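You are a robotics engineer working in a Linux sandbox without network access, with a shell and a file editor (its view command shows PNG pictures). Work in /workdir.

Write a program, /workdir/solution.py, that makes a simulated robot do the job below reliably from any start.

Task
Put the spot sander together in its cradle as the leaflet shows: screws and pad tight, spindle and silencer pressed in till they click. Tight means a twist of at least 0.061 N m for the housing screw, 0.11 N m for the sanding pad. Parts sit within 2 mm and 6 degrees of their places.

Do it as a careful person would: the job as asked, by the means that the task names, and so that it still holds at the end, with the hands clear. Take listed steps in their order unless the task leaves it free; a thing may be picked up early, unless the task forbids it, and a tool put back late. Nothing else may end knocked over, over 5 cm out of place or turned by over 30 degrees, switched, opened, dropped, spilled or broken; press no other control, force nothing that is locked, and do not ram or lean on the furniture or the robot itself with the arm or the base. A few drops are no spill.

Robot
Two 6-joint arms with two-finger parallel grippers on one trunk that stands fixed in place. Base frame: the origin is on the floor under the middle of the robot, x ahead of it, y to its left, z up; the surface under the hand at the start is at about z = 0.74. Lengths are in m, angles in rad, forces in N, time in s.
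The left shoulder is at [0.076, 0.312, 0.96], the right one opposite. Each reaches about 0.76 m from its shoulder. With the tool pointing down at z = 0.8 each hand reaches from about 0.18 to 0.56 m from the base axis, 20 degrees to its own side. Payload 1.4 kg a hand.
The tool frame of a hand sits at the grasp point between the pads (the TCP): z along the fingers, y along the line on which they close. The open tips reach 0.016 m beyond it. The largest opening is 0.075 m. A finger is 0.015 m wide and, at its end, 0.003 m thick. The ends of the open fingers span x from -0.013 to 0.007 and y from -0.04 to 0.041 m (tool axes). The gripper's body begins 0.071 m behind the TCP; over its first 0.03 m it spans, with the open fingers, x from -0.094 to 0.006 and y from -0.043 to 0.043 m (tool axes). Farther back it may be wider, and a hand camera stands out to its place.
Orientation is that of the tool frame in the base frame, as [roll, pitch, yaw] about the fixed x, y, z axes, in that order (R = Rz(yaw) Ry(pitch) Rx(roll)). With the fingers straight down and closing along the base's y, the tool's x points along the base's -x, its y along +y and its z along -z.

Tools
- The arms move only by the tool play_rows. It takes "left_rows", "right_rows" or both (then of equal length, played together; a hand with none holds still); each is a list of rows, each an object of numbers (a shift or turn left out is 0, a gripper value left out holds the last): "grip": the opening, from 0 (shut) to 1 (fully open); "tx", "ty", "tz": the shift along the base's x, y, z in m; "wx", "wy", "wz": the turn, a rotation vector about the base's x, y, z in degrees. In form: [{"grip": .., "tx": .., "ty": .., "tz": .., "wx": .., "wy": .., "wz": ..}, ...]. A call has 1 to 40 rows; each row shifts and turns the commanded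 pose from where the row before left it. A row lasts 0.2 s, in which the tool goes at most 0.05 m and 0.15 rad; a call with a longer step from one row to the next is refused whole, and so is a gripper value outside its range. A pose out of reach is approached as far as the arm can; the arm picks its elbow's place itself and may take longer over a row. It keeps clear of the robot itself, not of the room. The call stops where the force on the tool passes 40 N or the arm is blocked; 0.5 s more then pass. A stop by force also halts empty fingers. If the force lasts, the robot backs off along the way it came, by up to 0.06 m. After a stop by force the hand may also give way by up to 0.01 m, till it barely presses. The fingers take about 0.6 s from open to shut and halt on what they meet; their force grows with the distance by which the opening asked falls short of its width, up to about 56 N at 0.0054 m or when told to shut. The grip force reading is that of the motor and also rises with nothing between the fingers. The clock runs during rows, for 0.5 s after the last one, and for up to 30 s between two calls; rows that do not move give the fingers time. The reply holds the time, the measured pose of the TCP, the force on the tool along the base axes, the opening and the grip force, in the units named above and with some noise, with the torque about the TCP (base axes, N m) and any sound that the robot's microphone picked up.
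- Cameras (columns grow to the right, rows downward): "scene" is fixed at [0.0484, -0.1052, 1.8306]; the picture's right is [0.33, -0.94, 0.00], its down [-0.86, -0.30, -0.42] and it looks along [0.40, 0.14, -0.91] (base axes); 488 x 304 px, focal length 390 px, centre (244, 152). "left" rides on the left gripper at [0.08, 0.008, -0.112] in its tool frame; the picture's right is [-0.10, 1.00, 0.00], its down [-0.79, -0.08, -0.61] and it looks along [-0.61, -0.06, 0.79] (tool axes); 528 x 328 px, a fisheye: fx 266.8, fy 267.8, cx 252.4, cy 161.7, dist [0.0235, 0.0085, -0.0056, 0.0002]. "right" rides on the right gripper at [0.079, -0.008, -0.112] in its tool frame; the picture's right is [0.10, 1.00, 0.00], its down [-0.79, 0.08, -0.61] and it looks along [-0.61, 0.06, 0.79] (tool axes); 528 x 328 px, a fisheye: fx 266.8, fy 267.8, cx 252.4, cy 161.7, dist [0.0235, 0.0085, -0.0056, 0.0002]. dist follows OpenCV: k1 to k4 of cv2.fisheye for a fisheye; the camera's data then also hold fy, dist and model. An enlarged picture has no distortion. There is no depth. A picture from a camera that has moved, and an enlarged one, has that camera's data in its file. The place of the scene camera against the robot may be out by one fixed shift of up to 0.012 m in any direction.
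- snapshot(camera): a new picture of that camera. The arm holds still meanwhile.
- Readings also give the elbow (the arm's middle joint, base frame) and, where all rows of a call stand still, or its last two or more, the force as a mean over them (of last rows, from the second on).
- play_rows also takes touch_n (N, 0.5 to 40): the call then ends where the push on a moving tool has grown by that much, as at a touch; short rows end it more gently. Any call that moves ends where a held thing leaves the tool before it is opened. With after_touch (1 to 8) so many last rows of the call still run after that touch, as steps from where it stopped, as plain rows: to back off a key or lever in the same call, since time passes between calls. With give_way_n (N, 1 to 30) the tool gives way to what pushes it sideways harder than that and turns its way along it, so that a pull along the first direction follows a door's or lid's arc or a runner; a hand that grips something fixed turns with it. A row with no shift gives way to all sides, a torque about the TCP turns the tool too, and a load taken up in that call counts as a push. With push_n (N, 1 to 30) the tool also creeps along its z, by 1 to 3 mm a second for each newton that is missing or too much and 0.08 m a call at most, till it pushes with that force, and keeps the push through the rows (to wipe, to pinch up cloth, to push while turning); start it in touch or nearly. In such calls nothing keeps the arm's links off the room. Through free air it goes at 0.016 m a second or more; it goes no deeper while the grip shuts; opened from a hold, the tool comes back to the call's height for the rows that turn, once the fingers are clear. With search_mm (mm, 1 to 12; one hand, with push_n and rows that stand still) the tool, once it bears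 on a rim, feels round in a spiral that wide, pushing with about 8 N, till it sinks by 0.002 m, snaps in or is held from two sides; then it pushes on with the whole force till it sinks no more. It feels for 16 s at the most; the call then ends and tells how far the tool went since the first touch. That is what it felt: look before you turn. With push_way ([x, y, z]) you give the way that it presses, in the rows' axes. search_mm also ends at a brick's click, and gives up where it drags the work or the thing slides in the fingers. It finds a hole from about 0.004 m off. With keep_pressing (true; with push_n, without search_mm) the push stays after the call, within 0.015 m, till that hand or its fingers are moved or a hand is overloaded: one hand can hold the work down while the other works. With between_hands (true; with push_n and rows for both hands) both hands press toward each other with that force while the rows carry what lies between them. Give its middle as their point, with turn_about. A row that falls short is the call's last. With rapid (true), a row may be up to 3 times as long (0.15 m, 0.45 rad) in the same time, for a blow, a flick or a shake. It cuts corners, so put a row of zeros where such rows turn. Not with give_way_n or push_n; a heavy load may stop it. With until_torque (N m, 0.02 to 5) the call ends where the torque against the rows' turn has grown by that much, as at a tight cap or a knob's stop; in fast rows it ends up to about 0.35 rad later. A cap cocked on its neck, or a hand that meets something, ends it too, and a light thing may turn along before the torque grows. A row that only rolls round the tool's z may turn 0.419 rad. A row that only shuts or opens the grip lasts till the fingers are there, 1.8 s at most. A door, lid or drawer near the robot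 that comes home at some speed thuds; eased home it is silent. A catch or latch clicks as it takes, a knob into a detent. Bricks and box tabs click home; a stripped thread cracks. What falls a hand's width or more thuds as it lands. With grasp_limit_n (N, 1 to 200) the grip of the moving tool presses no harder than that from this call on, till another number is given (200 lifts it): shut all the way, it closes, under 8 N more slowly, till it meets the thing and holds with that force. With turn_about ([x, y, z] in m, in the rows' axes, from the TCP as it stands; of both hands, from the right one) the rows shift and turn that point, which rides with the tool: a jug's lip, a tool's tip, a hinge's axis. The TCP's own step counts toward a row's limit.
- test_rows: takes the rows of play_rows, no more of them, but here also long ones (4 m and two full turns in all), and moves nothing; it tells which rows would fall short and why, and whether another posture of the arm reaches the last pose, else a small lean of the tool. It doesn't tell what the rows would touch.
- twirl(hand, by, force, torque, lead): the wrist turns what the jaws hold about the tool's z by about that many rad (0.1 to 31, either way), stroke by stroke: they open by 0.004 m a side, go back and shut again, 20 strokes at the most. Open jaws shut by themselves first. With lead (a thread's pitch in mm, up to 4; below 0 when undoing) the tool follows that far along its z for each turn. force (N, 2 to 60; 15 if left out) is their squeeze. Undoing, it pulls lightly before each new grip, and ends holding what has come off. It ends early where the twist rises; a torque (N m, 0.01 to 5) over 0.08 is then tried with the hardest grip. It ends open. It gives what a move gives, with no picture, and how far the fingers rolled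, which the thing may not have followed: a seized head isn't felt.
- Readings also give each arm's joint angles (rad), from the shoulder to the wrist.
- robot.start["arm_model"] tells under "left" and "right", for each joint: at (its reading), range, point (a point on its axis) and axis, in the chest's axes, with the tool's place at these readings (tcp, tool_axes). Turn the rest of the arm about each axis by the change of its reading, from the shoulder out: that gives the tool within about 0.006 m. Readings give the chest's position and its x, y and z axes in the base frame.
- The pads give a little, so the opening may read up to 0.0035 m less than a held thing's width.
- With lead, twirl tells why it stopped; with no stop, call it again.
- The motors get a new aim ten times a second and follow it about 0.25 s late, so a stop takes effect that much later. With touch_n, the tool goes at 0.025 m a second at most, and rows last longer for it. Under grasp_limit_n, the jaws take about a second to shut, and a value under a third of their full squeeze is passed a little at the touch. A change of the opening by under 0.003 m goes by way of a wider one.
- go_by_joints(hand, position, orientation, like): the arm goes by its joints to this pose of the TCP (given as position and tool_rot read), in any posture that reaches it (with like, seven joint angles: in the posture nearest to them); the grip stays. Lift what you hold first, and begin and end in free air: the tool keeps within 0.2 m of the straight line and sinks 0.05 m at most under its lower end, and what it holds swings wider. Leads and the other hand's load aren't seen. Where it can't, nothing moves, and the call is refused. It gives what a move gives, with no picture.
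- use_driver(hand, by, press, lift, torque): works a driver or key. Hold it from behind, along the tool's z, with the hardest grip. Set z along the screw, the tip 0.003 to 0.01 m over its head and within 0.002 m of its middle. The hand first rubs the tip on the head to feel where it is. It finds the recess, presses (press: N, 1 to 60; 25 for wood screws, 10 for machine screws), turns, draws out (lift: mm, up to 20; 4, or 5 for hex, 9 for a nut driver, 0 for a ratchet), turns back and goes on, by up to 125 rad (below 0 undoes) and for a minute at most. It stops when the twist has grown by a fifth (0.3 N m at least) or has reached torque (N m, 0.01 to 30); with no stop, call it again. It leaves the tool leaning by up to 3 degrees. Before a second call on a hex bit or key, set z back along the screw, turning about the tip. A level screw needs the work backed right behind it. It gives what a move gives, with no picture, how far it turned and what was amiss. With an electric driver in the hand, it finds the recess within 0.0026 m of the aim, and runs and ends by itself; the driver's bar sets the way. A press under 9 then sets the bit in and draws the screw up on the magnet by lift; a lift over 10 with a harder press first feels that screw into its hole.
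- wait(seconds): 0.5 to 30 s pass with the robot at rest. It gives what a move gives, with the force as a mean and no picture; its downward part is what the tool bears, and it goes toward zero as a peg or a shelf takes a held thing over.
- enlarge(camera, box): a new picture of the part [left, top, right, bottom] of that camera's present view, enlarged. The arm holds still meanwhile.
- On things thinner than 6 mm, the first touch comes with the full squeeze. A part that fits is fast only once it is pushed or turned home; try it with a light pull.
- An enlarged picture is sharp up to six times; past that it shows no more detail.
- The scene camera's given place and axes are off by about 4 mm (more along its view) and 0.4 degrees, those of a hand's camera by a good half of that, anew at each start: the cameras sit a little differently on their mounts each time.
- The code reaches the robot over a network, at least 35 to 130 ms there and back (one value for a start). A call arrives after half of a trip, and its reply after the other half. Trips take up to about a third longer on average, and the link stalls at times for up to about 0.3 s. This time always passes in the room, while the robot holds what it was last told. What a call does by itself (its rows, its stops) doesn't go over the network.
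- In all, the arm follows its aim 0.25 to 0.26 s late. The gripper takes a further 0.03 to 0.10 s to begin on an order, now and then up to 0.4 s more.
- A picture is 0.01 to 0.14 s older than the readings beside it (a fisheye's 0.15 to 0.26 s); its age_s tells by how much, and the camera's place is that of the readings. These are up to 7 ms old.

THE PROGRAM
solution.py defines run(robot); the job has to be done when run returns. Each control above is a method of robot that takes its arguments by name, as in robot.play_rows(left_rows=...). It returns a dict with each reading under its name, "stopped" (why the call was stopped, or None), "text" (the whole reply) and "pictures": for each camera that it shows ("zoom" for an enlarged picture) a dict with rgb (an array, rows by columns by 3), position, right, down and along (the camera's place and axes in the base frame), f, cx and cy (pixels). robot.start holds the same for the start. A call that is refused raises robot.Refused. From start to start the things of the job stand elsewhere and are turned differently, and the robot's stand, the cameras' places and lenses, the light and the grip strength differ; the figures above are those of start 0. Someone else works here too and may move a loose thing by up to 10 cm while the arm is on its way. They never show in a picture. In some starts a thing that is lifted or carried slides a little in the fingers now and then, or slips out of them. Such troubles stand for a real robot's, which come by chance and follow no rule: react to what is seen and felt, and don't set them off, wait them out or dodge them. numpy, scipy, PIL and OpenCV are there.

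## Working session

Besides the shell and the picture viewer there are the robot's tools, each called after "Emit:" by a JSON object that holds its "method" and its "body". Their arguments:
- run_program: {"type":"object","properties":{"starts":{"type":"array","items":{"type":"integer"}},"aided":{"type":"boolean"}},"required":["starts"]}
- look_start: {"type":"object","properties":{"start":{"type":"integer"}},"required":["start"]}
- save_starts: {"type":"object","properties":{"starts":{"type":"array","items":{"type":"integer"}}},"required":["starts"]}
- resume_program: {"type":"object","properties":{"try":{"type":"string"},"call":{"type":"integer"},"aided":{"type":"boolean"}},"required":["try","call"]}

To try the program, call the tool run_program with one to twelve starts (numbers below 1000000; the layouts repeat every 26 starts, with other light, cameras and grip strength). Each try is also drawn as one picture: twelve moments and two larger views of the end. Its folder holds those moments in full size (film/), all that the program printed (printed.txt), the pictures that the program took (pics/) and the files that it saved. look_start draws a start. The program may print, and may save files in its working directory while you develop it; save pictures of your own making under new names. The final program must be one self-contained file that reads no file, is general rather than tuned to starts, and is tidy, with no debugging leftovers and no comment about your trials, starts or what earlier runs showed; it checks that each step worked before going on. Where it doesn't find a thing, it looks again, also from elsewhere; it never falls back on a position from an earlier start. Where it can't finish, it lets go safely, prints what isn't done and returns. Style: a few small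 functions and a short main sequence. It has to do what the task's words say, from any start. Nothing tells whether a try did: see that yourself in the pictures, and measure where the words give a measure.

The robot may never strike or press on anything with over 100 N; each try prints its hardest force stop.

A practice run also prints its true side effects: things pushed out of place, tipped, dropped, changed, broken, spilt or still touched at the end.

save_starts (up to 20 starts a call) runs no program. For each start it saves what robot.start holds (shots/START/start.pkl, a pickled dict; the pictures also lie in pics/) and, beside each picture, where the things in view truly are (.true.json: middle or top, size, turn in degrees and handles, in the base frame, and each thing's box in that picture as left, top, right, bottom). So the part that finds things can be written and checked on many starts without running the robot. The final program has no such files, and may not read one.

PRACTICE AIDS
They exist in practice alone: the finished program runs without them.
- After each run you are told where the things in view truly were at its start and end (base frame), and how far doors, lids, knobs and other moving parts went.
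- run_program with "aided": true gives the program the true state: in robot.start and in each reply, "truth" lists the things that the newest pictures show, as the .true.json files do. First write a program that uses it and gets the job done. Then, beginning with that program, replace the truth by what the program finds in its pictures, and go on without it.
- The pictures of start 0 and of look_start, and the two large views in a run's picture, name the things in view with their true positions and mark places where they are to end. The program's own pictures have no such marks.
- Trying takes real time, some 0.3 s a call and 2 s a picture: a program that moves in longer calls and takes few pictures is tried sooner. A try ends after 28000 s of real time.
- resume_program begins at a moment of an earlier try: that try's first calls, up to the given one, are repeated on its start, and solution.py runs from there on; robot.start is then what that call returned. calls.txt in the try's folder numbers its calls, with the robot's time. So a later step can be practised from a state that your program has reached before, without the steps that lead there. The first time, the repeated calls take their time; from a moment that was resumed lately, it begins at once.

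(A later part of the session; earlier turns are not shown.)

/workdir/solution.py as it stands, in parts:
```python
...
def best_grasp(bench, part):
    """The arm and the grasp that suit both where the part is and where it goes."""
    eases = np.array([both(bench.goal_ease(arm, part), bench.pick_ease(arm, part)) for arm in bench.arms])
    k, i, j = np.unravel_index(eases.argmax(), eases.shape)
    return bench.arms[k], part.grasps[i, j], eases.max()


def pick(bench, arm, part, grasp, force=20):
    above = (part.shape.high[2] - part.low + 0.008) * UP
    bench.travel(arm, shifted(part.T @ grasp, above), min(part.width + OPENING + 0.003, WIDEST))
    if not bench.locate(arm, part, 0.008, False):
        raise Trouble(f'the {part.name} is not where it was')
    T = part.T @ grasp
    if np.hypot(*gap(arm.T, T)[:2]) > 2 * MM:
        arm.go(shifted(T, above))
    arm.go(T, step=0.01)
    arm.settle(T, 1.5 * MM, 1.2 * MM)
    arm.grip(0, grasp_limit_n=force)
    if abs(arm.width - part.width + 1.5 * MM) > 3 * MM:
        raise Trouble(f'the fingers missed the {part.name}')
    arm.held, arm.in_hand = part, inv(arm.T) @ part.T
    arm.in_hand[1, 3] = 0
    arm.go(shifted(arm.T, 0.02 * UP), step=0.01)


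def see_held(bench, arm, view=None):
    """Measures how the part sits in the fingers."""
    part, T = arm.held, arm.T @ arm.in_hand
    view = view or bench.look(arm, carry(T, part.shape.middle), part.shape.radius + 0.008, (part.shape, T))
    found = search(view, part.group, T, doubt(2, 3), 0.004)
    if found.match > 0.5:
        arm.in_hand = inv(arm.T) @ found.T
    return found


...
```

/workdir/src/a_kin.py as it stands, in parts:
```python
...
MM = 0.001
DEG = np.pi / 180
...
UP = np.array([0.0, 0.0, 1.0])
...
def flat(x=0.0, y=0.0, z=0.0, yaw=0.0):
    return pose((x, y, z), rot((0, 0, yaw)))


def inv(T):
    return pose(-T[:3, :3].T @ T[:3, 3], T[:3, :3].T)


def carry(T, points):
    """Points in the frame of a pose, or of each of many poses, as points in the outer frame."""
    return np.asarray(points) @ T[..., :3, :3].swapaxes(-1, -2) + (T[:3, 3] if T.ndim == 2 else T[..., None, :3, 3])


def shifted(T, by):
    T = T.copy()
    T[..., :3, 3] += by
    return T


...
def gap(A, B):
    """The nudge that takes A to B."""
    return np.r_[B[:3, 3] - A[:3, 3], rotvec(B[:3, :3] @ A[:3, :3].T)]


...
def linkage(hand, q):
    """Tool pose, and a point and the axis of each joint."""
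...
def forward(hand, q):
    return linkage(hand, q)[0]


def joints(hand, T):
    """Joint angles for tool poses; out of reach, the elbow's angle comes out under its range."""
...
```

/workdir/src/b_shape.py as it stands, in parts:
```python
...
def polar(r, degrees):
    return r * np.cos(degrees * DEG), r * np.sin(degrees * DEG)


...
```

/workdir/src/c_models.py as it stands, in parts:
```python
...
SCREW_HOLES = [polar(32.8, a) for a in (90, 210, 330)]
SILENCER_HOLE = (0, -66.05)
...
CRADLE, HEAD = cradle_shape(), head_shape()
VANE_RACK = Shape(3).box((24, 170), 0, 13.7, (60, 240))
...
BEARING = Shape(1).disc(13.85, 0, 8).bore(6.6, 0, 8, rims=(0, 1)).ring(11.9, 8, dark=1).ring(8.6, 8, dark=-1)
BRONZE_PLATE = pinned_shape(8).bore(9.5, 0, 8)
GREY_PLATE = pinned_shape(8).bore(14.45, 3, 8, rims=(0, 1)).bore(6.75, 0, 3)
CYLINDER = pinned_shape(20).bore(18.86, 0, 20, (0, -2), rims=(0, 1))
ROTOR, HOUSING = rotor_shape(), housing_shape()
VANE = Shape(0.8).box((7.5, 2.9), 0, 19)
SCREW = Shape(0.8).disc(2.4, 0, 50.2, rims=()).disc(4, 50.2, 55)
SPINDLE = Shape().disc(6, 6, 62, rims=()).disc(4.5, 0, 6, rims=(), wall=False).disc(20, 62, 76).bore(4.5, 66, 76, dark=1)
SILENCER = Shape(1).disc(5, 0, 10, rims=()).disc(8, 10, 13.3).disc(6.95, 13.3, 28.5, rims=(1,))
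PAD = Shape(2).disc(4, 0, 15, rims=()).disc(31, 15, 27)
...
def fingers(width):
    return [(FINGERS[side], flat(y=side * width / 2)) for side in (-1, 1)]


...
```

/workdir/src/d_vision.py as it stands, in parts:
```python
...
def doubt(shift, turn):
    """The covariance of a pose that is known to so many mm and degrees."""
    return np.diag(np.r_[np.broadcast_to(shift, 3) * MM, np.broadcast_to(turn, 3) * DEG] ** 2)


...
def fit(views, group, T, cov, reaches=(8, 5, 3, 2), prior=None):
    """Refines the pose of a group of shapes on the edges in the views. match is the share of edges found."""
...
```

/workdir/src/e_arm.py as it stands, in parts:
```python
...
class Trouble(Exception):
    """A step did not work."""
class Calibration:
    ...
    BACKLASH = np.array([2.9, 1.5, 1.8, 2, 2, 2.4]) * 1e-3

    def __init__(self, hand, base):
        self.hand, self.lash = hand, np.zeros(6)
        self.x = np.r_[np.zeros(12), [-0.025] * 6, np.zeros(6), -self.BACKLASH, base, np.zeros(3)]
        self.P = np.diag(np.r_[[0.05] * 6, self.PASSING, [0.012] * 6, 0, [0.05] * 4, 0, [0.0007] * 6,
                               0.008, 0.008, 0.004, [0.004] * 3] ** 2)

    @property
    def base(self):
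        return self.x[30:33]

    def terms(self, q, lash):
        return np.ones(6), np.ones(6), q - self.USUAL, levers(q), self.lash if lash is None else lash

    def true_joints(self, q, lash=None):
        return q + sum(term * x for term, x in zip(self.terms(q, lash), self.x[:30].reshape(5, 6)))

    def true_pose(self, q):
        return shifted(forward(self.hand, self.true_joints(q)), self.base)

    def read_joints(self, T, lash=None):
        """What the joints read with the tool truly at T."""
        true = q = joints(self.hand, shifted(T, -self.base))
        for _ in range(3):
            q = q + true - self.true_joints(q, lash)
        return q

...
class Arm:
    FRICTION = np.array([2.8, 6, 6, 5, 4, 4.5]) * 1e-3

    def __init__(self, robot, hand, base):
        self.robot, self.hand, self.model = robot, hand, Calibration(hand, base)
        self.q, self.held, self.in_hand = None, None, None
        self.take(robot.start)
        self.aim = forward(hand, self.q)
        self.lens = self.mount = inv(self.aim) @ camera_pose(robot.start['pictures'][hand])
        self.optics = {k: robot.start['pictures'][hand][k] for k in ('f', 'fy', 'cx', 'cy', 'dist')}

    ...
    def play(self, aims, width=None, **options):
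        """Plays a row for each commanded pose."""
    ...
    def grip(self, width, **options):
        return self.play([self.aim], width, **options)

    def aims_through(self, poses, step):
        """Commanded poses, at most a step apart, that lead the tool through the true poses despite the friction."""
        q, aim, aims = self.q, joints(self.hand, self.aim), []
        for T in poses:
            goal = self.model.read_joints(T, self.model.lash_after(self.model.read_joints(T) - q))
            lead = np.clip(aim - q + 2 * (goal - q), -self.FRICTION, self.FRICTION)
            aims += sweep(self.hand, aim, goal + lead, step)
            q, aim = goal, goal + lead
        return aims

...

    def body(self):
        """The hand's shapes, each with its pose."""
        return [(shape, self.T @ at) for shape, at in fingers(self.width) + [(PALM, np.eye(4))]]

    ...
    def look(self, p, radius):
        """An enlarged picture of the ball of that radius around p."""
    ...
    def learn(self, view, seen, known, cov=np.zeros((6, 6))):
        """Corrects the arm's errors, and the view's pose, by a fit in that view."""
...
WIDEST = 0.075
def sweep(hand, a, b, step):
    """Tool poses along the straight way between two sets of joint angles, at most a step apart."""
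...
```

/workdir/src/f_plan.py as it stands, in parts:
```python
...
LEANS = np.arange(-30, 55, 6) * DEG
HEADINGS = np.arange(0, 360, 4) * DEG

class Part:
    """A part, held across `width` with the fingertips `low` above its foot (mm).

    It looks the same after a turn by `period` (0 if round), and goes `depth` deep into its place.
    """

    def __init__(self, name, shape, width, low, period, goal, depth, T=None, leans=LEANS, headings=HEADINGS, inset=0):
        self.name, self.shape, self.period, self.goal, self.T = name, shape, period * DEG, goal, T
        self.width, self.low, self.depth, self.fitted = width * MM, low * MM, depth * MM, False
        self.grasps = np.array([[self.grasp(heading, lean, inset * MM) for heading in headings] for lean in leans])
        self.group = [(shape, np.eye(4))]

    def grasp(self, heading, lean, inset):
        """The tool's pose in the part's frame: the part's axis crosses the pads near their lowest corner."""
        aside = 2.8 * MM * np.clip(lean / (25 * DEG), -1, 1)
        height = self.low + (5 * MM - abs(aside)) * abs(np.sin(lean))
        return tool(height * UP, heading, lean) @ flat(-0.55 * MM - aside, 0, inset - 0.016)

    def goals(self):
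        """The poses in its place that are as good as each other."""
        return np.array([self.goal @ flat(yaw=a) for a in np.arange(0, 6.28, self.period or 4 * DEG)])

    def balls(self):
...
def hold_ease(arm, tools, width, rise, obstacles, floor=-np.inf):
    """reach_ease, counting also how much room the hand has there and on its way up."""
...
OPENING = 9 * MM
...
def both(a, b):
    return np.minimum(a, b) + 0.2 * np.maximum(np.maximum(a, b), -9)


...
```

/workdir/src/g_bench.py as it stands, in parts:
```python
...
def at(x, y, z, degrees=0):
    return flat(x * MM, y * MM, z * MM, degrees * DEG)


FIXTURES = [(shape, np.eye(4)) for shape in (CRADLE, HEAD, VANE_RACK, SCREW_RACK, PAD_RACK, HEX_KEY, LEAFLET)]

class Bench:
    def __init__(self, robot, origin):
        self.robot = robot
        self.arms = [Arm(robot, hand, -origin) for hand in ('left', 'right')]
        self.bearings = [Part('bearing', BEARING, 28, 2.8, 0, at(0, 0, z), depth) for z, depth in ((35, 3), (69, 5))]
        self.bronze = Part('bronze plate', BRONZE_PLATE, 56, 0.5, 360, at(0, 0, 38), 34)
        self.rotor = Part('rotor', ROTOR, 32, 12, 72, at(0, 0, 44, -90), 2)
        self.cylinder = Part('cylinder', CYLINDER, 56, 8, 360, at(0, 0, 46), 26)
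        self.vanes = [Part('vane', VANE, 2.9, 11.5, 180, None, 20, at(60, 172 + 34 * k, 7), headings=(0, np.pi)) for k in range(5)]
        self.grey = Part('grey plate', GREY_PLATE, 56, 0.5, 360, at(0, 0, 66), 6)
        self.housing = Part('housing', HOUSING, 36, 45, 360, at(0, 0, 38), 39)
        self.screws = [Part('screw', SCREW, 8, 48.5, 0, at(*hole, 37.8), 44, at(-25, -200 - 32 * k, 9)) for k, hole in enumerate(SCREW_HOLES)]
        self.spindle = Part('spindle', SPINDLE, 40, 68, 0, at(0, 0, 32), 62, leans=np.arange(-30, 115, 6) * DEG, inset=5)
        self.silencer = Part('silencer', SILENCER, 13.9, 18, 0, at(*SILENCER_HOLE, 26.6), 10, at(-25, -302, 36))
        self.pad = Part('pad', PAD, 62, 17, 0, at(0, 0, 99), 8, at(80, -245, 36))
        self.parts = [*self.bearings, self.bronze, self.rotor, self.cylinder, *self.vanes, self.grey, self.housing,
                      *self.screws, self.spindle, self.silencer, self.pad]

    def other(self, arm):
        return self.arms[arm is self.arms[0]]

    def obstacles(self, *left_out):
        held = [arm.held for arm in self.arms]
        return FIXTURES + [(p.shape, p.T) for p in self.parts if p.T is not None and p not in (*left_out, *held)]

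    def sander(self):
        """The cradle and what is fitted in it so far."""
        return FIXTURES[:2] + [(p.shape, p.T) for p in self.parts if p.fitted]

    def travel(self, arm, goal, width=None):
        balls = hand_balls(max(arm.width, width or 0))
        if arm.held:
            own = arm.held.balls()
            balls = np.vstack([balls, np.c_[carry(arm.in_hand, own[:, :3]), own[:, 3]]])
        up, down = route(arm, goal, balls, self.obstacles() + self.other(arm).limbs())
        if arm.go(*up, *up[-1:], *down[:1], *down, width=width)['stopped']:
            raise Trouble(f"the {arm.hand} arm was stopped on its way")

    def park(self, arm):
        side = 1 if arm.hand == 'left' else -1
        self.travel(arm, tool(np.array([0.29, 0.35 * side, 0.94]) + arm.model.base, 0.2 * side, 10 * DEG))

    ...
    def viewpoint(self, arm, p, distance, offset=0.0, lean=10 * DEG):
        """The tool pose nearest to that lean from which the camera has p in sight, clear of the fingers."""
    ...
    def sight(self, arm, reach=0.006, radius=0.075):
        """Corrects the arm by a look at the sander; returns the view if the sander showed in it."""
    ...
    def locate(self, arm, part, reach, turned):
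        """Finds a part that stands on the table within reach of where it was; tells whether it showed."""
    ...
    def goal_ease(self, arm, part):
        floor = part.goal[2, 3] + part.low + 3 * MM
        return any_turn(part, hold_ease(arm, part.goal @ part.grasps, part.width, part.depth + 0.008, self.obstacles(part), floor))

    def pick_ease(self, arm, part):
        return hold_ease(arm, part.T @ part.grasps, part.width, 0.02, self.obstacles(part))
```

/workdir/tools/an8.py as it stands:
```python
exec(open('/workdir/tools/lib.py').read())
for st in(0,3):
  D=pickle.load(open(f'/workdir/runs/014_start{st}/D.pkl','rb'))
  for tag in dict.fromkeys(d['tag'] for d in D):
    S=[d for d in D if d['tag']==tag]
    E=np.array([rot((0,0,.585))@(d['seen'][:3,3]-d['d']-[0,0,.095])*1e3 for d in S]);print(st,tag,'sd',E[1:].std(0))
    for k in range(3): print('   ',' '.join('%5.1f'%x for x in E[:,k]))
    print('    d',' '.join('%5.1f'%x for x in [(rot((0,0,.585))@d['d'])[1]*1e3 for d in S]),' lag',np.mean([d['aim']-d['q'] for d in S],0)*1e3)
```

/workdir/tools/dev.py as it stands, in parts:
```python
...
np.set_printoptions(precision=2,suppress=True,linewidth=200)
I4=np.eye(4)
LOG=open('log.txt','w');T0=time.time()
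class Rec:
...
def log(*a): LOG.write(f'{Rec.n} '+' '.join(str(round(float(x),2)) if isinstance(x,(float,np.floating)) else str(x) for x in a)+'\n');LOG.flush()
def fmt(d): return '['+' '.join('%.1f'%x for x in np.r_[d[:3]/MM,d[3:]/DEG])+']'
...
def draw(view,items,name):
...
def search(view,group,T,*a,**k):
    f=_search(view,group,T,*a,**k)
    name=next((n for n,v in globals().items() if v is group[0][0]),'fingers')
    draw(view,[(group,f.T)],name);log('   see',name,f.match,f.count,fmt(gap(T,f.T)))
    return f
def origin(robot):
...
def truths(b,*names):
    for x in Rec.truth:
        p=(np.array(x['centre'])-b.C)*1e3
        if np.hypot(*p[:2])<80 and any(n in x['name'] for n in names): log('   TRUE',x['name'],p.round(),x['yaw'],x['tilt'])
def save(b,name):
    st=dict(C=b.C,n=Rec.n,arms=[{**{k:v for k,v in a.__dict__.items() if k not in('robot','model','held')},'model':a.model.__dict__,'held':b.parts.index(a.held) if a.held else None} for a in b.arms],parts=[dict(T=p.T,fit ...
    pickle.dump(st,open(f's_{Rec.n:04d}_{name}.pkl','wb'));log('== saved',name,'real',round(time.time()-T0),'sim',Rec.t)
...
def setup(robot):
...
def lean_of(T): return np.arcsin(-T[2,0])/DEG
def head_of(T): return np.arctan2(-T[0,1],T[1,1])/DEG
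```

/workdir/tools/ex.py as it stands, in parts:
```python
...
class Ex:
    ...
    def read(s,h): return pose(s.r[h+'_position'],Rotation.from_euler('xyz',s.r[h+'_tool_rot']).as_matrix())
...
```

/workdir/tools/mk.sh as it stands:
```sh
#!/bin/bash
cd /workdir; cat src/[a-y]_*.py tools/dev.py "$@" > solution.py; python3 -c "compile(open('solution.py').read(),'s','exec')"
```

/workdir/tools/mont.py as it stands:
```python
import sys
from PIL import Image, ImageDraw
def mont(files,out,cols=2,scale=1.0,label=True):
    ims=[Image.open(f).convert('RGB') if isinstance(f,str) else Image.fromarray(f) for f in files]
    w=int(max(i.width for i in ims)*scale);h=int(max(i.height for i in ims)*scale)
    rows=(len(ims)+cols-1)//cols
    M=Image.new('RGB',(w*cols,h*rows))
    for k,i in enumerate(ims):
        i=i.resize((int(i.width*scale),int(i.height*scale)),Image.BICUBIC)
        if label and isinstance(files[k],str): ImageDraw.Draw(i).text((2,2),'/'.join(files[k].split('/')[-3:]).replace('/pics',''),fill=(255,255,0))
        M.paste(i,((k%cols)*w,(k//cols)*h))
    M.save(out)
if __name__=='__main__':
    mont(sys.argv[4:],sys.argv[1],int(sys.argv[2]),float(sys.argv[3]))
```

Emit:
{"method": "run_program", "body": {"starts": [0,3], "aided": true}}

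```text
start 0: the program ran to its end; ended at 152 s after 110 calls; force stops 0; side effects: none; picture: runs/014_start0/film.png
truly, at the start (base frame, m): ball bearing middle [0.324, 0.17, 0.744], turned 142.0 degrees; ball bearing middle [0.562, -0.151, 0.744], turned -36.0 degrees; bronze end plate middle [0.512, 0.108, 0.744], turned -149.0 degrees; slotted rotor middle [0.586, 0.084, 0.751], turned -70.0 degrees; motor cylinder middle [0.67, 0.258, 0.75], turned -108.0 degrees; grey end plate middle [0.382, -0.239, 0.744], turned 5.0 degrees; motor housing middle [0.578, -0.467, 0.768], turned 14.0 degrees; housing screw middle [0.485, -0.19, 0.777], turned -90.0 degrees; housing screw middle [0.485, -0.222, 0.777], turned -90.0 degrees; housing screw middle [0.485, -0.254, 0.777], turned -90.0 degrees; sander spindle middle [0.351, -0.112, 0.754], turned 113.0 degrees; exhaust silencer middle [0.485, -0.292, 0.79], turned -90.0 degrees; sanding pad middle [0.59, -0.235, 0.789], turned -90.0 degrees; tee handle hex key middle [0.589, -0.333, 0.806], turned -90.0 degrees
truly, at the end (base frame, m): ball bearing middle [0.324, 0.17, 0.744], turned 142.0 degrees; ball bearing middle [0.562, -0.151, 0.744], turned -36.0 degrees; bronze end plate middle [0.512, 0.108, 0.744], turned -149.0 degrees; slotted rotor middle [0.586, 0.084, 0.751], turned -70.0 degrees; motor cylinder middle [0.67, 0.258, 0.75], turned -108.0 degrees; grey end plate middle [0.382, -0.239, 0.744], turned 5.0 degrees; motor housing middle [0.578, -0.467, 0.768], turned 14.0 degrees; housing screw middle [0.485, -0.19, 0.777], turned -90.0 degrees; housing screw middle [0.485, -0.222, 0.777], turned -90.0 degrees; housing screw middle [0.485, -0.254, 0.777], turned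 -90.0 degrees; sander spindle middle [0.351, -0.112, 0.754], turned 113.0 degrees; exhaust silencer middle [0.485, -0.292, 0.79], turned -90.0 degrees; sanding pad middle [0.59, -0.235, 0.789], turned -90.0 degrees; sander head middle [0.51, -0.029, 0.782], turned -90.0 degrees; leaflet middle [0.768, -0.049, 0.873], turned -91.0 degrees; tee handle hex key middle [0.589, -0.333, 0.806], turned -90.0 degrees

start 3: the program ran to its end; ended at 152 s after 110 calls; force stops 0; side effects: none; picture: runs/014_start3/film.png
truly, at the start (base frame, m): ball bearing middle [0.4, 0.205, 0.744], turned -166.0 degrees; ball bearing middle [0.564, -0.148, 0.744], turned 95.0 degrees; bronze end plate middle [0.616, 0.037, 0.744], turned -45.0 degrees; slotted rotor middle [0.666, 0.262, 0.751], turned 34.0 degrees; motor cylinder middle [0.397, 0.04, 0.75], turned 126.0 degrees; grey end plate middle [0.346, -0.063, 0.744], turned 153.0 degrees; motor housing middle [0.404, -0.375, 0.768], turned -102.0 degrees; housing screw middle [0.485, -0.19, 0.777], turned -90.0 degrees; housing screw middle [0.485, -0.222, 0.777], turned -90.0 degrees; housing screw middle [0.485, -0.254, 0.777], turned -90.0 degrees; sander spindle middle [0.375, -0.206, 0.754], turned -162.0 degrees; exhaust silencer middle [0.485, -0.292, 0.79], turned -90.0 degrees; sanding pad middle [0.59, -0.235, 0.789], turned -90.0 degrees; tee handle hex key middle [0.589, -0.333, 0.806], turned -90.0 degrees
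truly, at the end (base frame, m): ball bearing middle [0.4, 0.205, 0.744], turned -166.0 degrees; ball bearing middle [0.564, -0.148, 0.744], turned 95.0 degrees; bronze end plate middle [0.616, 0.037, 0.744], turned -45.0 degrees; slotted rotor middle [0.666, 0.262, 0.751], turned 34.0 degrees; motor cylinder middle [0.397, 0.04, 0.75], turned 126.0 degrees; grey end plate middle [0.346, -0.063, 0.744], turned 153.0 degrees; motor housing middle [0.404, -0.375, 0.768], turned -102.0 degrees; housing screw middle [0.485, -0.19, 0.777], turned -90.0 degrees; housing screw middle [0.485, -0.222, 0.777], turned -90.0 degrees; housing screw middle [0.485, -0.254, 0.777], turned -90.0 degrees; sander spindle middle [0.375, -0.206, 0.754], turned -162.0 degrees; exhaust silencer middle [0.485, -0.292, 0.79], turned -90.0 degrees; sanding pad middle [0.59, -0.235, 0.789], turned -90.0 degrees; sander head middle [0.51, -0.029, 0.782], turned -90.0 degrees; leaflet middle [0.791, -0.036, 0.873], turned -85.0 degrees; tee handle hex key middle [0.589, -0.333, 0.806], turned -90.0 degrees
```

```bash
cd /workdir; python3 tools/an8.py
```

```text
0 fast sd [0.63 0.49 0.99]
      1.8   0.1   1.3  -0.1   0.9   0.9   2.0   0.8   0.1   1.4   1.4   0.1   1.2
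     -0.4  -0.5  -0.5  -0.4  -0.4   0.3   0.4  -0.1  -1.2   0.5   0.3  -0.8   0.1
      4.7   3.1   4.6   2.2   3.6   5.1   4.8   3.0   4.5   4.9   5.5   2.9   4.2
    d   0.0   0.0   0.0   0.0   0.0  -0.7  -0.7  -0.3   0.9  -0.8  -0.6   0.5  -0.5  lag [ 0.4   7.76 -0.22  0.56  2.46  1.34]
0 fastkick sd [0.61 0.7  1.12]
      0.2   0.5   0.9   0.2   0.7   2.2   0.0   0.2   1.1   0.3   0.4   1.1   1.5
     -0.2   0.3  -0.2   0.1  -0.4   0.8  -0.9   1.1  -0.7   0.7   0.7   0.7   1.4
      4.7   4.0   5.1   4.2   3.9   6.2   4.0   1.5   5.4   3.3   3.9   4.7   4.3
    d   0.0   0.0   0.0   0.0   0.0  -1.0   1.0  -1.1   0.8  -0.1  -0.1   0.3  -0.2  lag [-0.14  6.51  3.88 -4.93  0.22 -3.2 ]
0 slow sd [0.36 0.43 0.8 ]
      1.1   0.1   0.8   0.9   1.4   0.7   0.8  -0.0   0.7   0.9   0.4   0.7   0.9
      1.1   1.1   1.1   1.1   1.1   2.0   1.2   0.6   0.5   1.2   1.0   2.0   1.5
      5.5   3.2   4.1   3.6   4.7   3.0   2.9   2.9   3.8   4.3   3.5   1.7   4.4
    d   0.0   0.0   0.0   0.0   0.0  -0.9  -0.2   0.5   0.6  -0.1   0.1  -0.9  -0.4  lag [-0.59  5.64  3.95 -4.83  0.8  -0.36]
0 slowkick sd [0.72 0.36 1.  ]
     -0.3   1.8   0.6   0.6  -1.0   0.2   0.5   0.4   1.1   1.2  -0.2   1.3  -0.0
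      1.1   0.8   1.0   0.9   0.9  -0.2   0.6   0.7   0.8   0.1   0.7   0.6   1.2
      1.7   4.7   3.1   3.2   0.6   3.5   2.5   3.4   4.2   3.1   2.0   3.7   3.0
    d   0.0   0.0   0.0   0.0   0.0   1.0   0.4   0.2  -0.5   0.5   0.3   0.3  -0.2  lag [ 0.29  5.97  0.94 -2.18 -0.35 -4.3 ]
3 fast sd [1.08 0.59 1.44]
     -0.3  -0.9  -0.3  -0.5  -0.0   0.8  -0.5  -0.1   0.2   0.8  -1.3  -1.9  -3.1
     -0.6  -0.9  -1.0  -1.0  -1.0  -0.4  -0.8  -1.4  -2.4  -1.2  -1.4  -2.5  -1.6
      2.8   0.1   2.2   1.3   1.5   0.5  -0.5   0.9   0.6   0.8  -0.8  -2.1  -3.0
    d   0.0   0.0   0.0   0.0   0.0  -0.7  -0.7  -0.3   0.9  -0.8  -0.6   0.5  -0.5  lag [-1.16 -1.97  4.27 -6.96  3.18  0.2 ]
3 fastkick sd [0.85 0.52 1.79]
      0.7  -2.1  -0.1   0.1  -1.8  -1.6  -1.3  -1.4  -0.5   0.1   0.0   0.2   0.2
     -1.9  -2.1  -2.1  -2.3  -1.9  -1.2  -2.7  -1.1  -2.8  -2.0  -2.3  -2.7  -2.2
      1.2  -3.7  -1.4   0.7  -1.9   0.4   1.5   0.1   2.1   0.3   1.7   0.4   3.1
    d   0.0   0.0   0.0   0.0   0.0  -1.0   1.0  -1.1   0.8  -0.1  -0.1   0.3  -0.2  lag [ 0.33 -1.93  4.37 -7.46  2.14 -5.04]
3 slow sd [0.88 0.42 0.95]
     -1.5  -2.7  -0.6  -2.1  -1.0  -1.1  -2.7  -0.3  -1.5  -1.2  -0.6  -0.0  -2.2
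     -2.3  -2.1  -2.1  -2.1  -2.1  -1.2  -2.0  -2.6  -2.7  -2.0  -2.2  -1.2  -1.7
     -0.0  -1.8   0.6  -1.5  -1.2  -0.9  -1.9   0.7  -1.4  -0.9   0.6  -0.6  -2.0
    d   0.0   0.0   0.0   0.0   0.0  -0.9  -0.2   0.5   0.6  -0.1   0.1  -0.9  -0.4  lag [ 1.2  -2.07  0.99 -6.6   1.69 -1.48]
3 slowkick sd [0.51 0.42 0.67]
     -2.0  -0.9  -2.5  -1.0  -1.0  -1.7  -2.2  -1.0  -2.0  -1.7  -1.2  -1.3  -1.1
     -2.6  -2.7  -2.2  -2.3  -1.8  -2.8  -2.4  -2.0  -1.5  -2.8  -2.6  -2.6  -1.8
     -2.8  -0.0  -1.6   0.1  -1.3  -1.0  -0.9  -0.9  -1.7  -2.0  -1.6  -1.5  -0.2
    d   0.0   0.0   0.0   0.0   0.0   1.0   0.4   0.2  -0.5   0.5   0.3   0.3  -0.2  lag [ 1.   -0.92 -2.44 -3.48  1.43 -4.65]
```

```bash
cd /workdir
R=runs/009_start0; python3 tools/mont.py v/a.png 3 0.8 $R/o0051_CRADLE.jpg $R/o0053_BEARING.jpg $R/o0094_CRADLE.jpg $R/o0096_BRONZE_PLATE.jpg $R/o0121_ROTOR.jpg $R/o0156_CYLINDER.jpg
```

```text
(no output)
```

View /workdir/v/a.png

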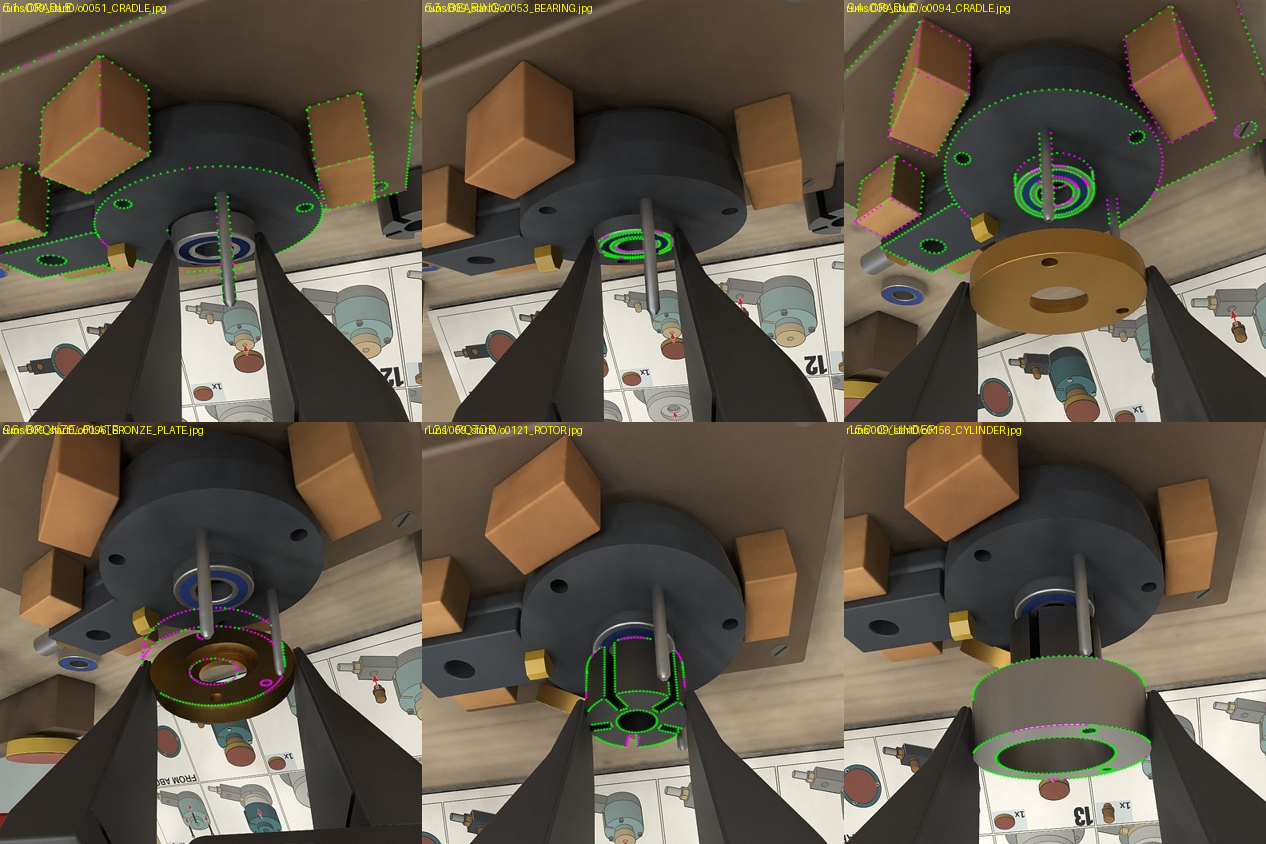

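```bash
cd /workdir; python3 - <<'E'
def sub(f,a,b):
    s=open(f).read();assert s.count(a)==1,(f,a,s.count(a));open(f,'w').write(s.replace(a,b))
def cut(f,a,b,new):
    s=open(f).read();i=s.index(a);j=s.index(b,i);open(f,'w').write(s[:i]+new+s[j:])
f='src/e_arm.py'
sub(f,"    FRICTION = np.array([2.8, 6, 6, 5, 4, 4.5]) * 1e-3\n",'''    """An arm. It comes to every exact place from above and with each joint from the same side, so that
    friction and backlash always leave about the same lead between a joint's aim and its reading."""
    SIDES = np.array([-1, 1, 1, -1, -1, -1])
    ASIDE = np.array([8, 0, 0, 0, 10, 12]) * 1e-3
''')
sub(f,"        self.q, self.held, self.in_hand = None, None, None\n","        self.q, self.held, self.in_hand = None, None, None\n        self.lead = self.SIDES * np.array([2.5, 5, 3, 3, 1.5, 3]) * 1e-3\n")
cut(f,"    def aims_through(","    def body(",'''    def aim_for(self, T):
        return self.model.read_joints(T, self.SIDES) + self.lead

    def move(self, aims, step=0.04, **options):
        """Goes through these joint aims, in rows at most a step long."""
        aims = [joints(self.hand, self.aim), *aims]
        return self.play([T for a, b in zip(aims, aims[1:]) for T in sweep(self.hand, a, b, step)], **options)

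    def go(self, *poses, **options):
        return self.move([self.aim_for(T) for T in (*poses, poses[-1])], **options)

    def come_down(self, q, T, fine=False):
        """Drops from a little higher to the joint aims q, meant for T. In a fine drop the shoulder does not turn."""
        up = self.aim_for(shifted(T, 0.008 * UP)) - self.aim_for(T)
        aside = self.ASIDE * (np.arange(6) >= fine)
        return self.move([q + up + aside, q + up, q + 0.6 * up, q + 0.3 * up, q, q], 0.012)

    def change_for(self, T, fine=False):
        """The change of the joints that takes the tool to T; a fine one leaves the shoulder's turn to the wrist."""
        change = self.model.read_joints(T) - self.q
        if not fine:
            return change
        _, points, axes = linkage(self.hand, self.q)
        tip = carry(forward(self.hand, self.q) @ self.in_hand, [0, 0, 0])
        J = np.vstack([np.cross(axes, tip - points).T / (0.1 * MM), axes.T / (0.5 * DEG)])
        return np.r_[0, np.linalg.lstsq(J[:, 1:], J @ change, rcond=None)[0]]

    def settle(self, T, within=1.5 * MM, height=1.5 * MM, tries=5):
        """Comes to T by the readings."""
        for k in range(tries):
            self.come_down(self.aim_for(T), T)
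            miss = gap(self.T, T)
            self.lead += self.change_for(T) * (0.5 if k else 0.8)
            if np.hypot(*miss[:2]) < within and abs(miss[2]) < height:
                return True
        return False

''')
f='src/f_plan.py'
cut(f,"class Part:","        self.grasps =",'''class Part:
    """A part, held across `width` with the fingertips `low` above its foot (mm).

    It looks the same after a turn by `period` (0 if round), and goes `depth` deep into its seat on its mate.
    """

    def __init__(self, name, shape, width, low, period, mate, seat, depth, T=None, leans=LEANS, headings=HEADINGS, inset=0):
        self.name, self.shape, self.period, self.mate, self.seat, self.T = name, shape, period * DEG, mate, seat, T
        self.width, self.low, self.depth, self.fitted = width * MM, low * MM, depth * MM, False
''')
sub(f,'''    def goals(self):
        """The poses in its place that are as good as each other."""
        return np.array([self.goal @ flat(yaw=a) for a in np.arange(0, 6.28, self.period or 4 * DEG)])
''','''    @property
    def goal(self):
        return (self.mate.T if self.mate.fitted else self.mate.goal) @ self.seat

    def seats(self):
        """The poses on its mate that are as good as each other."""
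        return np.array([self.seat @ flat(yaw=a) for a in np.arange(0, 6.28, self.period or 4 * DEG)])
''')
f='src/g_bench.py'
sub(f,"(CRADLE, HEAD, VANE_RACK","(CRADLE, VANE_RACK")
cut(f,"        self.bearings =","    def other",'''        self.head = head = Part('head', HEAD, 76, 0, 360, None, None, 0, np.eye(4), leans=())
        self.bronze = Part('bronze plate', BRONZE_PLATE, 56, 0.5, 360, head, at(0, 0, 38), 34)
        self.rotor = Part('rotor', ROTOR, 32, 12, 72, self.bronze, at(0, 0, 6, -90), 2)
        self.cylinder = Part('cylinder', CYLINDER, 56, 8, 360, head, at(0, 0, 46), 26)
        self.vanes = [Part('vane', VANE, 2.9, 11.5, 180, self.rotor, at(*polar(12.5, 72 * k), 2, 72 * k), 20,
                           at(60, 172 + 34 * k, 7), headings=(0, np.pi)) for k in range(5)]
        self.grey = Part('grey plate', GREY_PLATE, 56, 0.5, 360, head, at(0, 0, 66), 6)
        self.bearings = [Part('bearing', BEARING, 28, 2.8, 0, head, at(0, 0, 35), 3),
                         Part('bearing', BEARING, 28, 2.8, 0, self.grey, at(0, 0, 3), 5)]
        self.housing = Part('housing', HOUSING, 36, 45, 360, head, at(0, 0, 38), 39)
        self.screws = [Part('screw', SCREW, 8, 48.5, 0, self.housing, at(*hole, -0.2), 44, at(-25, -200 - 32 * k, 9))
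                       for k, hole in enumerate(SCREW_HOLES)]
        self.spindle = Part('spindle', SPINDLE, 40, 68, 0, self.housing, at(0, 0, -6), 62, leans=np.arange(-30, 115, 6) * DEG, inset=5)
        self.silencer = Part('silencer', SILENCER, 13.9, 18, 0, head, at(*SILENCER_HOLE, 26.6), 10, at(-25, -302, 36))
        self.pad = Part('pad', PAD, 62, 17, 0, self.spindle, at(0, 0, 67), 8, at(80, -245, 36))
        self.parts = [head, *self.bearings, self.bronze, self.rotor, self.cylinder, *self.vanes, self.grey, self.housing,
                      *self.screws, self.spindle, self.silencer, self.pad]
        head.fitted = True

''')
sub(f,"FIXTURES[:2] + [","FIXTURES[:1] + [")
sub(f,"arm.go(*up, *up[-1:], *down[:1], *down, width=width)","arm.go(*up, *up[-1:], *down[:1], *down, width=width)")
E
cat > src/h_hands.py <<'E'


# ---------------------------------------------------------------- picking up and putting in

def best_grasp(bench, part):
    """The arm and the grasp that suit both where the part is and where it goes."""
    eases = np.array([both(bench.goal_ease(arm, part), bench.pick_ease(arm, part)) for arm in bench.arms])
    k, i, j = np.unravel_index(eases.argmax(), eases.shape)
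    return bench.arms[k], part.grasps[i, j], eases.max()


def pick(bench, arm, part, grasp, force=40):
    above = (part.shape.high[2] - part.low + 0.008) * UP
    bench.travel(arm, shifted(part.T @ grasp, above), min(part.width + OPENING + 0.003, WIDEST))
    if not bench.locate(arm, part, 0.008, False):
        raise Trouble(f'the {part.name} is not where it was')
    T = part.T @ grasp
    arm.go(shifted(T, above))
    arm.settle(T)
    arm.grip(0, grasp_limit_n=force)
    if abs(arm.width - part.width + 1.5 * MM) > 3 * MM:
        raise Trouble(f'the fingers missed the {part.name}')
    arm.held, arm.in_hand = part, inv(arm.T) @ part.T
    arm.in_hand[1, 3] = 0
    arm.go(shifted(arm.T, 0.02 * UP), step=0.01)


def see_held(bench, arm, view=None):
    """Measures how the part sits in the fingers."""
    part, T = arm.held, arm.T @ arm.in_hand
    view = view or bench.look(arm, carry(T, part.shape.middle), part.shape.radius + 0.008, (part.shape, T))
    found = search(view, part.group, T, doubt(2, 3), 0.004)
    if found.match > 0.5:
        arm.in_hand = inv(arm.T) @ found.T
    return found


def choose_seat(bench, arm):
    """Of the seats that are as good as each other, takes the one that suits the hold."""
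    part = arm.held
    seats, floor = part.seats(), part.goal[2, 3] + part.low + 3 * MM
    ease = hold_ease(arm, part.mate.T @ seats @ inv(arm.in_hand), part.width, part.depth + 0.008, bench.obstacles(), floor)
    part.seat = seats[ease.argmax()]
    return ease.max()


def see_both(bench, arm):
    """Looks at the held part and at its mate in one picture; returns the part's goal as seen there."""
    part, group = arm.held, bench.sander()
    view = bench.look(arm, (carry(arm.T @ arm.in_hand, part.shape.middle) + [0, 0, 0.036]) / 2, 0.06, *group)
    found = search(view, group, np.eye(4), doubt(10, 3), 0.008, enough=0.7)
    if found.match < 0.45:
        raise Trouble('the sander is out of sight')
    before = view.T
    arm.learn(view, found, np.eye(4))
    frame = view.T @ inv(before) @ found.T
    others = view.blockers
    view.blockers = others + [(shape, frame @ T, 0.3 * MM) for shape, T in group if shape is not part.mate.shape]
    mate = fit([view], part.mate.group, frame @ part.mate.T, doubt((0.5, 0.5, 0.1), (0.1, 0.1, 0.7)), (6, 4, 3, 2))
    view.blockers = [b for b in others if b[0] is not part.shape] + [(shape, frame @ T, 0.3 * MM) for shape, T in group]
    see_held(bench, arm, view)
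    return mate.T @ part.seat


def outward(arm):
    """The level directions away from the shoulder and across."""
    a = arm.model.true_joints(arm.q)[0]
    return np.array([np.cos(a), np.sin(a), 0]), np.array([-np.sin(a), np.cos(a), 0])


def align(bench, arm, offset):
    """Brings the held part to that offset from its goal, and returns the tool's pose for the goal."""
    T = shifted(arm.held.goal, offset) @ inv(arm.in_hand)
    q, fine = arm.aim_for(T), False
    for k in range(10):
        arm.come_down(q, T, fine)
        goal = see_both(bench, arm) @ inv(arm.in_hand)
        T = shifted(goal, offset)
        miss = gap(arm.T @ arm.in_hand, T @ arm.in_hand)
        out, across = (miss[:3] @ d for d in outward(arm))
        log('   miss out %.2f across %.2f z %.1f' % (out / MM, across / MM, miss[2] / MM), miss[3:] / DEG, fine)
        done = k > 0 and abs(across) < 0.2 * MM and abs(out) < 1.0 * MM and abs(miss[2]) < 2 * MM and np.abs(miss[3:]).max() < 0.7 * DEG
        fine = abs(across) < 1.2 * MM
        share = 0.5 if k else 1
        q = q + arm.change_for(T, fine) * ([0, share, share, share, 0, 0] if done else [1, share, share, share, 1, 1])
        if done:
            break
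    arm.lead = q - arm.model.read_joints(T, arm.SIDES)
    return goal
E
python3 - <<'E'
s=open('/workdir/tools/dev.py').read()
s=s.replace("draw(view,[(group,f.T)],name);log('   see',name,f.match,f.count,fmt(gap(T,f.T)))","draw(view,[(group,f.T)],name)\n    if f.match<.7 or VERBOSE: log('   see',name,f.match,f.count,fmt(gap(T,f.T)))").replace("I4=np.eye(4)\n","I4=np.eye(4);VERBOSE=False\n")
s=s.replace("dict(T=p.T,fitted=p.fitted)","dict(T=p.T,fitted=p.fitted,seat=p.seat)")
open('/workdir/tools/dev.py','w').write(s)
E
cat > tools/x3.py <<'E'
def where(b,a,G,tag):
    out,ac=outward(a);m=gap(G@a.in_hand,a.T@a.in_hand);r='read %.1f %.1f %.1f'%(m[:3]@out/MM,m[:3]@ac/MM,m[2]/MM)
    g=see_both(b,a);m=gap(g,a.T@a.in_hand);log('  ',tag,r,'seen %.1f %.1f %.1f'%(m[:3]@out/MM,m[:3]@ac/MM,m[2]/MM),m[3:]/DEG)
    return m
def insert(b,a,part):
    e=choose_seat(b,a);log('goal ease',e,'heading',head_of(part.goal@inv(a.in_hand)))
    b.travel(a,shifted(part.goal,(part.depth+.012)*UP)@inv(a.in_hand));see_both(b,a)
    for attempt in range(3):
        out,ac=outward(a);off=(part.depth+.005)*UP-1.0*MM*out
        G=align(b,a,off);z=.005
        for k in range(5):
            a.go(*[shifted(G,off-(2*k+i)*MM*UP) for i in(1,2)]);m=where(b,a,G,f'aim {3-2*k}')
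        if m[2]<part.depth-1.3*MM: break
        a.go(shifted(G,off+.003*UP))
    else: raise Trouble('not in')
    if part.depth>.008:
        a.go(shifted(G,(part.depth-.006)*UP),shifted(G,-.002*UP),step=.003);where(b,a,G,'bottom')
    a.grip(part.width+.006)
    a.held=None;part.T=part.goal;a.go(shifted(a.T,.04*UP),step=.01)
    b.sight(a);v=b.look(a,carry(part.T,part.shape.middle),part.shape.radius+.01,(part.shape,part.T))
    f=search(v,part.group,part.T,doubt(5,10),.006);part.fitted=True;log('result',f.match,fmt(gap(part.T,f.T)))
    truths(b,part.name,'head')
def run(robot):
    robot=Rec(robot);b=setup(robot);save(b,'setup')
    for part in(b.bearings[0],b.bronze,b.rotor,b.cylinder):
        if np.hypot(*(part.T[:2,3]+b.C[:2]))<.39 and part is b.bearings[0]: part.T,b.bearings[1].T=b.bearings[1].T,part.T
        a,g,e=best_grasp(b,part);log('#####',part.name,a.hand,'ease',e,'lean',lean_of(g))
        if e<-9: return
        b.park(b.other(a))
        b.travel(a,b.viewpoint(a,part.T[:3,3],.2));b.locate(a,part,.02,True)
        pick(b,a,part,g);log('width',a.width*1e3,'in hand err',fmt(gap(inv(g),a.in_hand)))
        see_held(b,a);save(b,'held')
        insert(b,a,part);save(b,'done')
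E
tools/mk.sh tools/x3.py
```

```text
(no output)
```

Emit:
{"method": "run_program", "body": {"starts": [0,3], "aided": true}}

```text
start 0: the program crashed; ended at 37 s after 23 calls; force stops 0; side effects: none; picture: runs/015_start0/film.png
truly, at the start (base frame, m): ball bearing middle [0.324, 0.17, 0.744], turned 142.0 degrees; ball bearing middle [0.562, -0.151, 0.744], turned -36.0 degrees; bronze end plate middle [0.512, 0.108, 0.744], turned -149.0 degrees; slotted rotor middle [0.586, 0.084, 0.751], turned -70.0 degrees; motor cylinder middle [0.67, 0.258, 0.75], turned -108.0 degrees; grey end plate middle [0.382, -0.239, 0.744], turned 5.0 degrees; motor housing middle [0.578, -0.467, 0.768], turned 14.0 degrees; housing screw middle [0.485, -0.19, 0.777], turned -90.0 degrees; housing screw middle [0.485, -0.222, 0.777], turned -90.0 degrees; housing screw middle [0.485, -0.254, 0.777], turned -90.0 degrees; sander spindle middle [0.351, -0.112, 0.754], turned 113.0 degrees; exhaust silencer middle [0.485, -0.292, 0.79], turned -90.0 degrees; sanding pad middle [0.59, -0.235, 0.789], turned -90.0 degrees; tee handle hex key middle [0.589, -0.333, 0.806], turned -90.0 degrees
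truly, at the end (base frame, m): ball bearing middle [0.324, 0.17, 0.744], turned 142.0 degrees; ball bearing middle [0.562, -0.151, 0.744], turned -36.0 degrees; bronze end plate middle [0.512, 0.108, 0.744], turned -149.0 degrees; slotted rotor middle [0.586, 0.084, 0.751], turned -70.0 degrees; motor cylinder middle [0.67, 0.258, 0.75], turned -108.0 degrees; rotor vane middle [0.57, 0.318, 0.757], turned 0.0 degrees; rotor vane middle [0.57, 0.284, 0.757], turned 0.0 degrees; rotor vane middle [0.57, 0.25, 0.757], turned 0.0 degrees; rotor vane middle [0.57, 0.216, 0.757], turned 0.0 degrees; rotor vane middle [0.57, 0.182, 0.757], turned 0.0 degrees; grey end plate middle [0.382, -0.239, 0.744], turned 5.0 degrees; motor housing middle [0.578, -0.467, 0.768], turned 14.0 degrees; housing screw middle [0.485, -0.19, 0.777], turned -90.0 degrees; housing screw middle [0.485, -0.222, 0.777], turned -90.0 degrees; housing screw middle [0.485, -0.254, 0.777], turned -90.0 degrees; sander spindle middle [0.351, -0.112, 0.754], turned 113.0 degrees
Traceback (most recent call last):
  File "solution.py", line 1242, in run
    pick(b,a,part,g);log('width',a.width*1e3,'in hand err',fmt(gap(inv(g),a.in_hand)))
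    ~~~~^^^^^^^^^^^^
  File "solution.py", line 1058, in pick
    raise Trouble(f'the {part.name} is not where it was')
<run_path>.Trouble: the bearing is not where it was

start 3: the program ran to its end; ended at 271 s after 237 calls; force stops 0; side effects: none; picture: runs/015_start3/film.png
truly, at the start (base frame, m): ball bearing middle [0.4, 0.205, 0.744], turned -166.0 degrees; ball bearing middle [0.564, -0.148, 0.744], turned 95.0 degrees; bronze end plate middle [0.616, 0.037, 0.744], turned -45.0 degrees; slotted rotor middle [0.666, 0.262, 0.751], turned 34.0 degrees; motor cylinder middle [0.397, 0.04, 0.75], turned 126.0 degrees; grey end plate middle [0.346, -0.063, 0.744], turned 153.0 degrees; motor housing middle [0.404, -0.375, 0.768], turned -102.0 degrees; housing screw middle [0.485, -0.19, 0.777], turned -90.0 degrees; housing screw middle [0.485, -0.222, 0.777], turned -90.0 degrees; housing screw middle [0.485, -0.254, 0.777], turned -90.0 degrees; sander spindle middle [0.375, -0.206, 0.754], turned -162.0 degrees; exhaust silencer middle [0.485, -0.292, 0.79], turned -90.0 degrees; sanding pad middle [0.59, -0.235, 0.789], turned -90.0 degrees; tee handle hex key middle [0.589, -0.333, 0.806], turned -90.0 degrees
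truly, at the end (base frame, m): ball bearing middle [0.51, 0.01, 0.779], turned -158.0 degrees; ball bearing middle [0.564, -0.148, 0.744], turned 95.0 degrees; bronze end plate middle [0.51, 0.01, 0.782], turned -89.0 degrees; slotted rotor middle [0.509, 0.01, 0.795], turned 54.0 degrees; motor cylinder middle [0.509, 0.01, 0.796], turned -89.0 degrees; rotor vane middle [0.57, 0.318, 0.757], turned 0.0 degrees; rotor vane middle [0.57, 0.284, 0.757], turned 0.0 degrees; rotor vane middle [0.57, 0.25, 0.757], turned 0.0 degrees; rotor vane middle [0.57, 0.216, 0.757], turned 0.0 degrees; rotor vane middle [0.57, 0.182, 0.757], turned 0.0 degrees; grey end plate middle [0.346, -0.063, 0.744], turned 153.0 degrees; motor housing middle [0.404, -0.375, 0.768], turned -102.0 degrees; housing screw middle [0.485, -0.19, 0.777], turned -90.0 degrees; housing screw middle [0.485, -0.222, 0.777], turned -90.0 degrees; housing screw middle [0.485, -0.254, 0.777], turned -90.0 degrees; sander spindle middle [0.375, -0.206, 0.754], turned -162.0 degrees
```

```bash
cd /workdir; cut -c1-200 runs/015_start0/log.txt
```

```text
18 == saved setup real 41 sim 28.6
18 ##### bearing right ease 0.81 lean 36.0
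23    see BEARING 0.0 0 [-0.0 0.0 -0.0 0.0 0.0 0.0]
```

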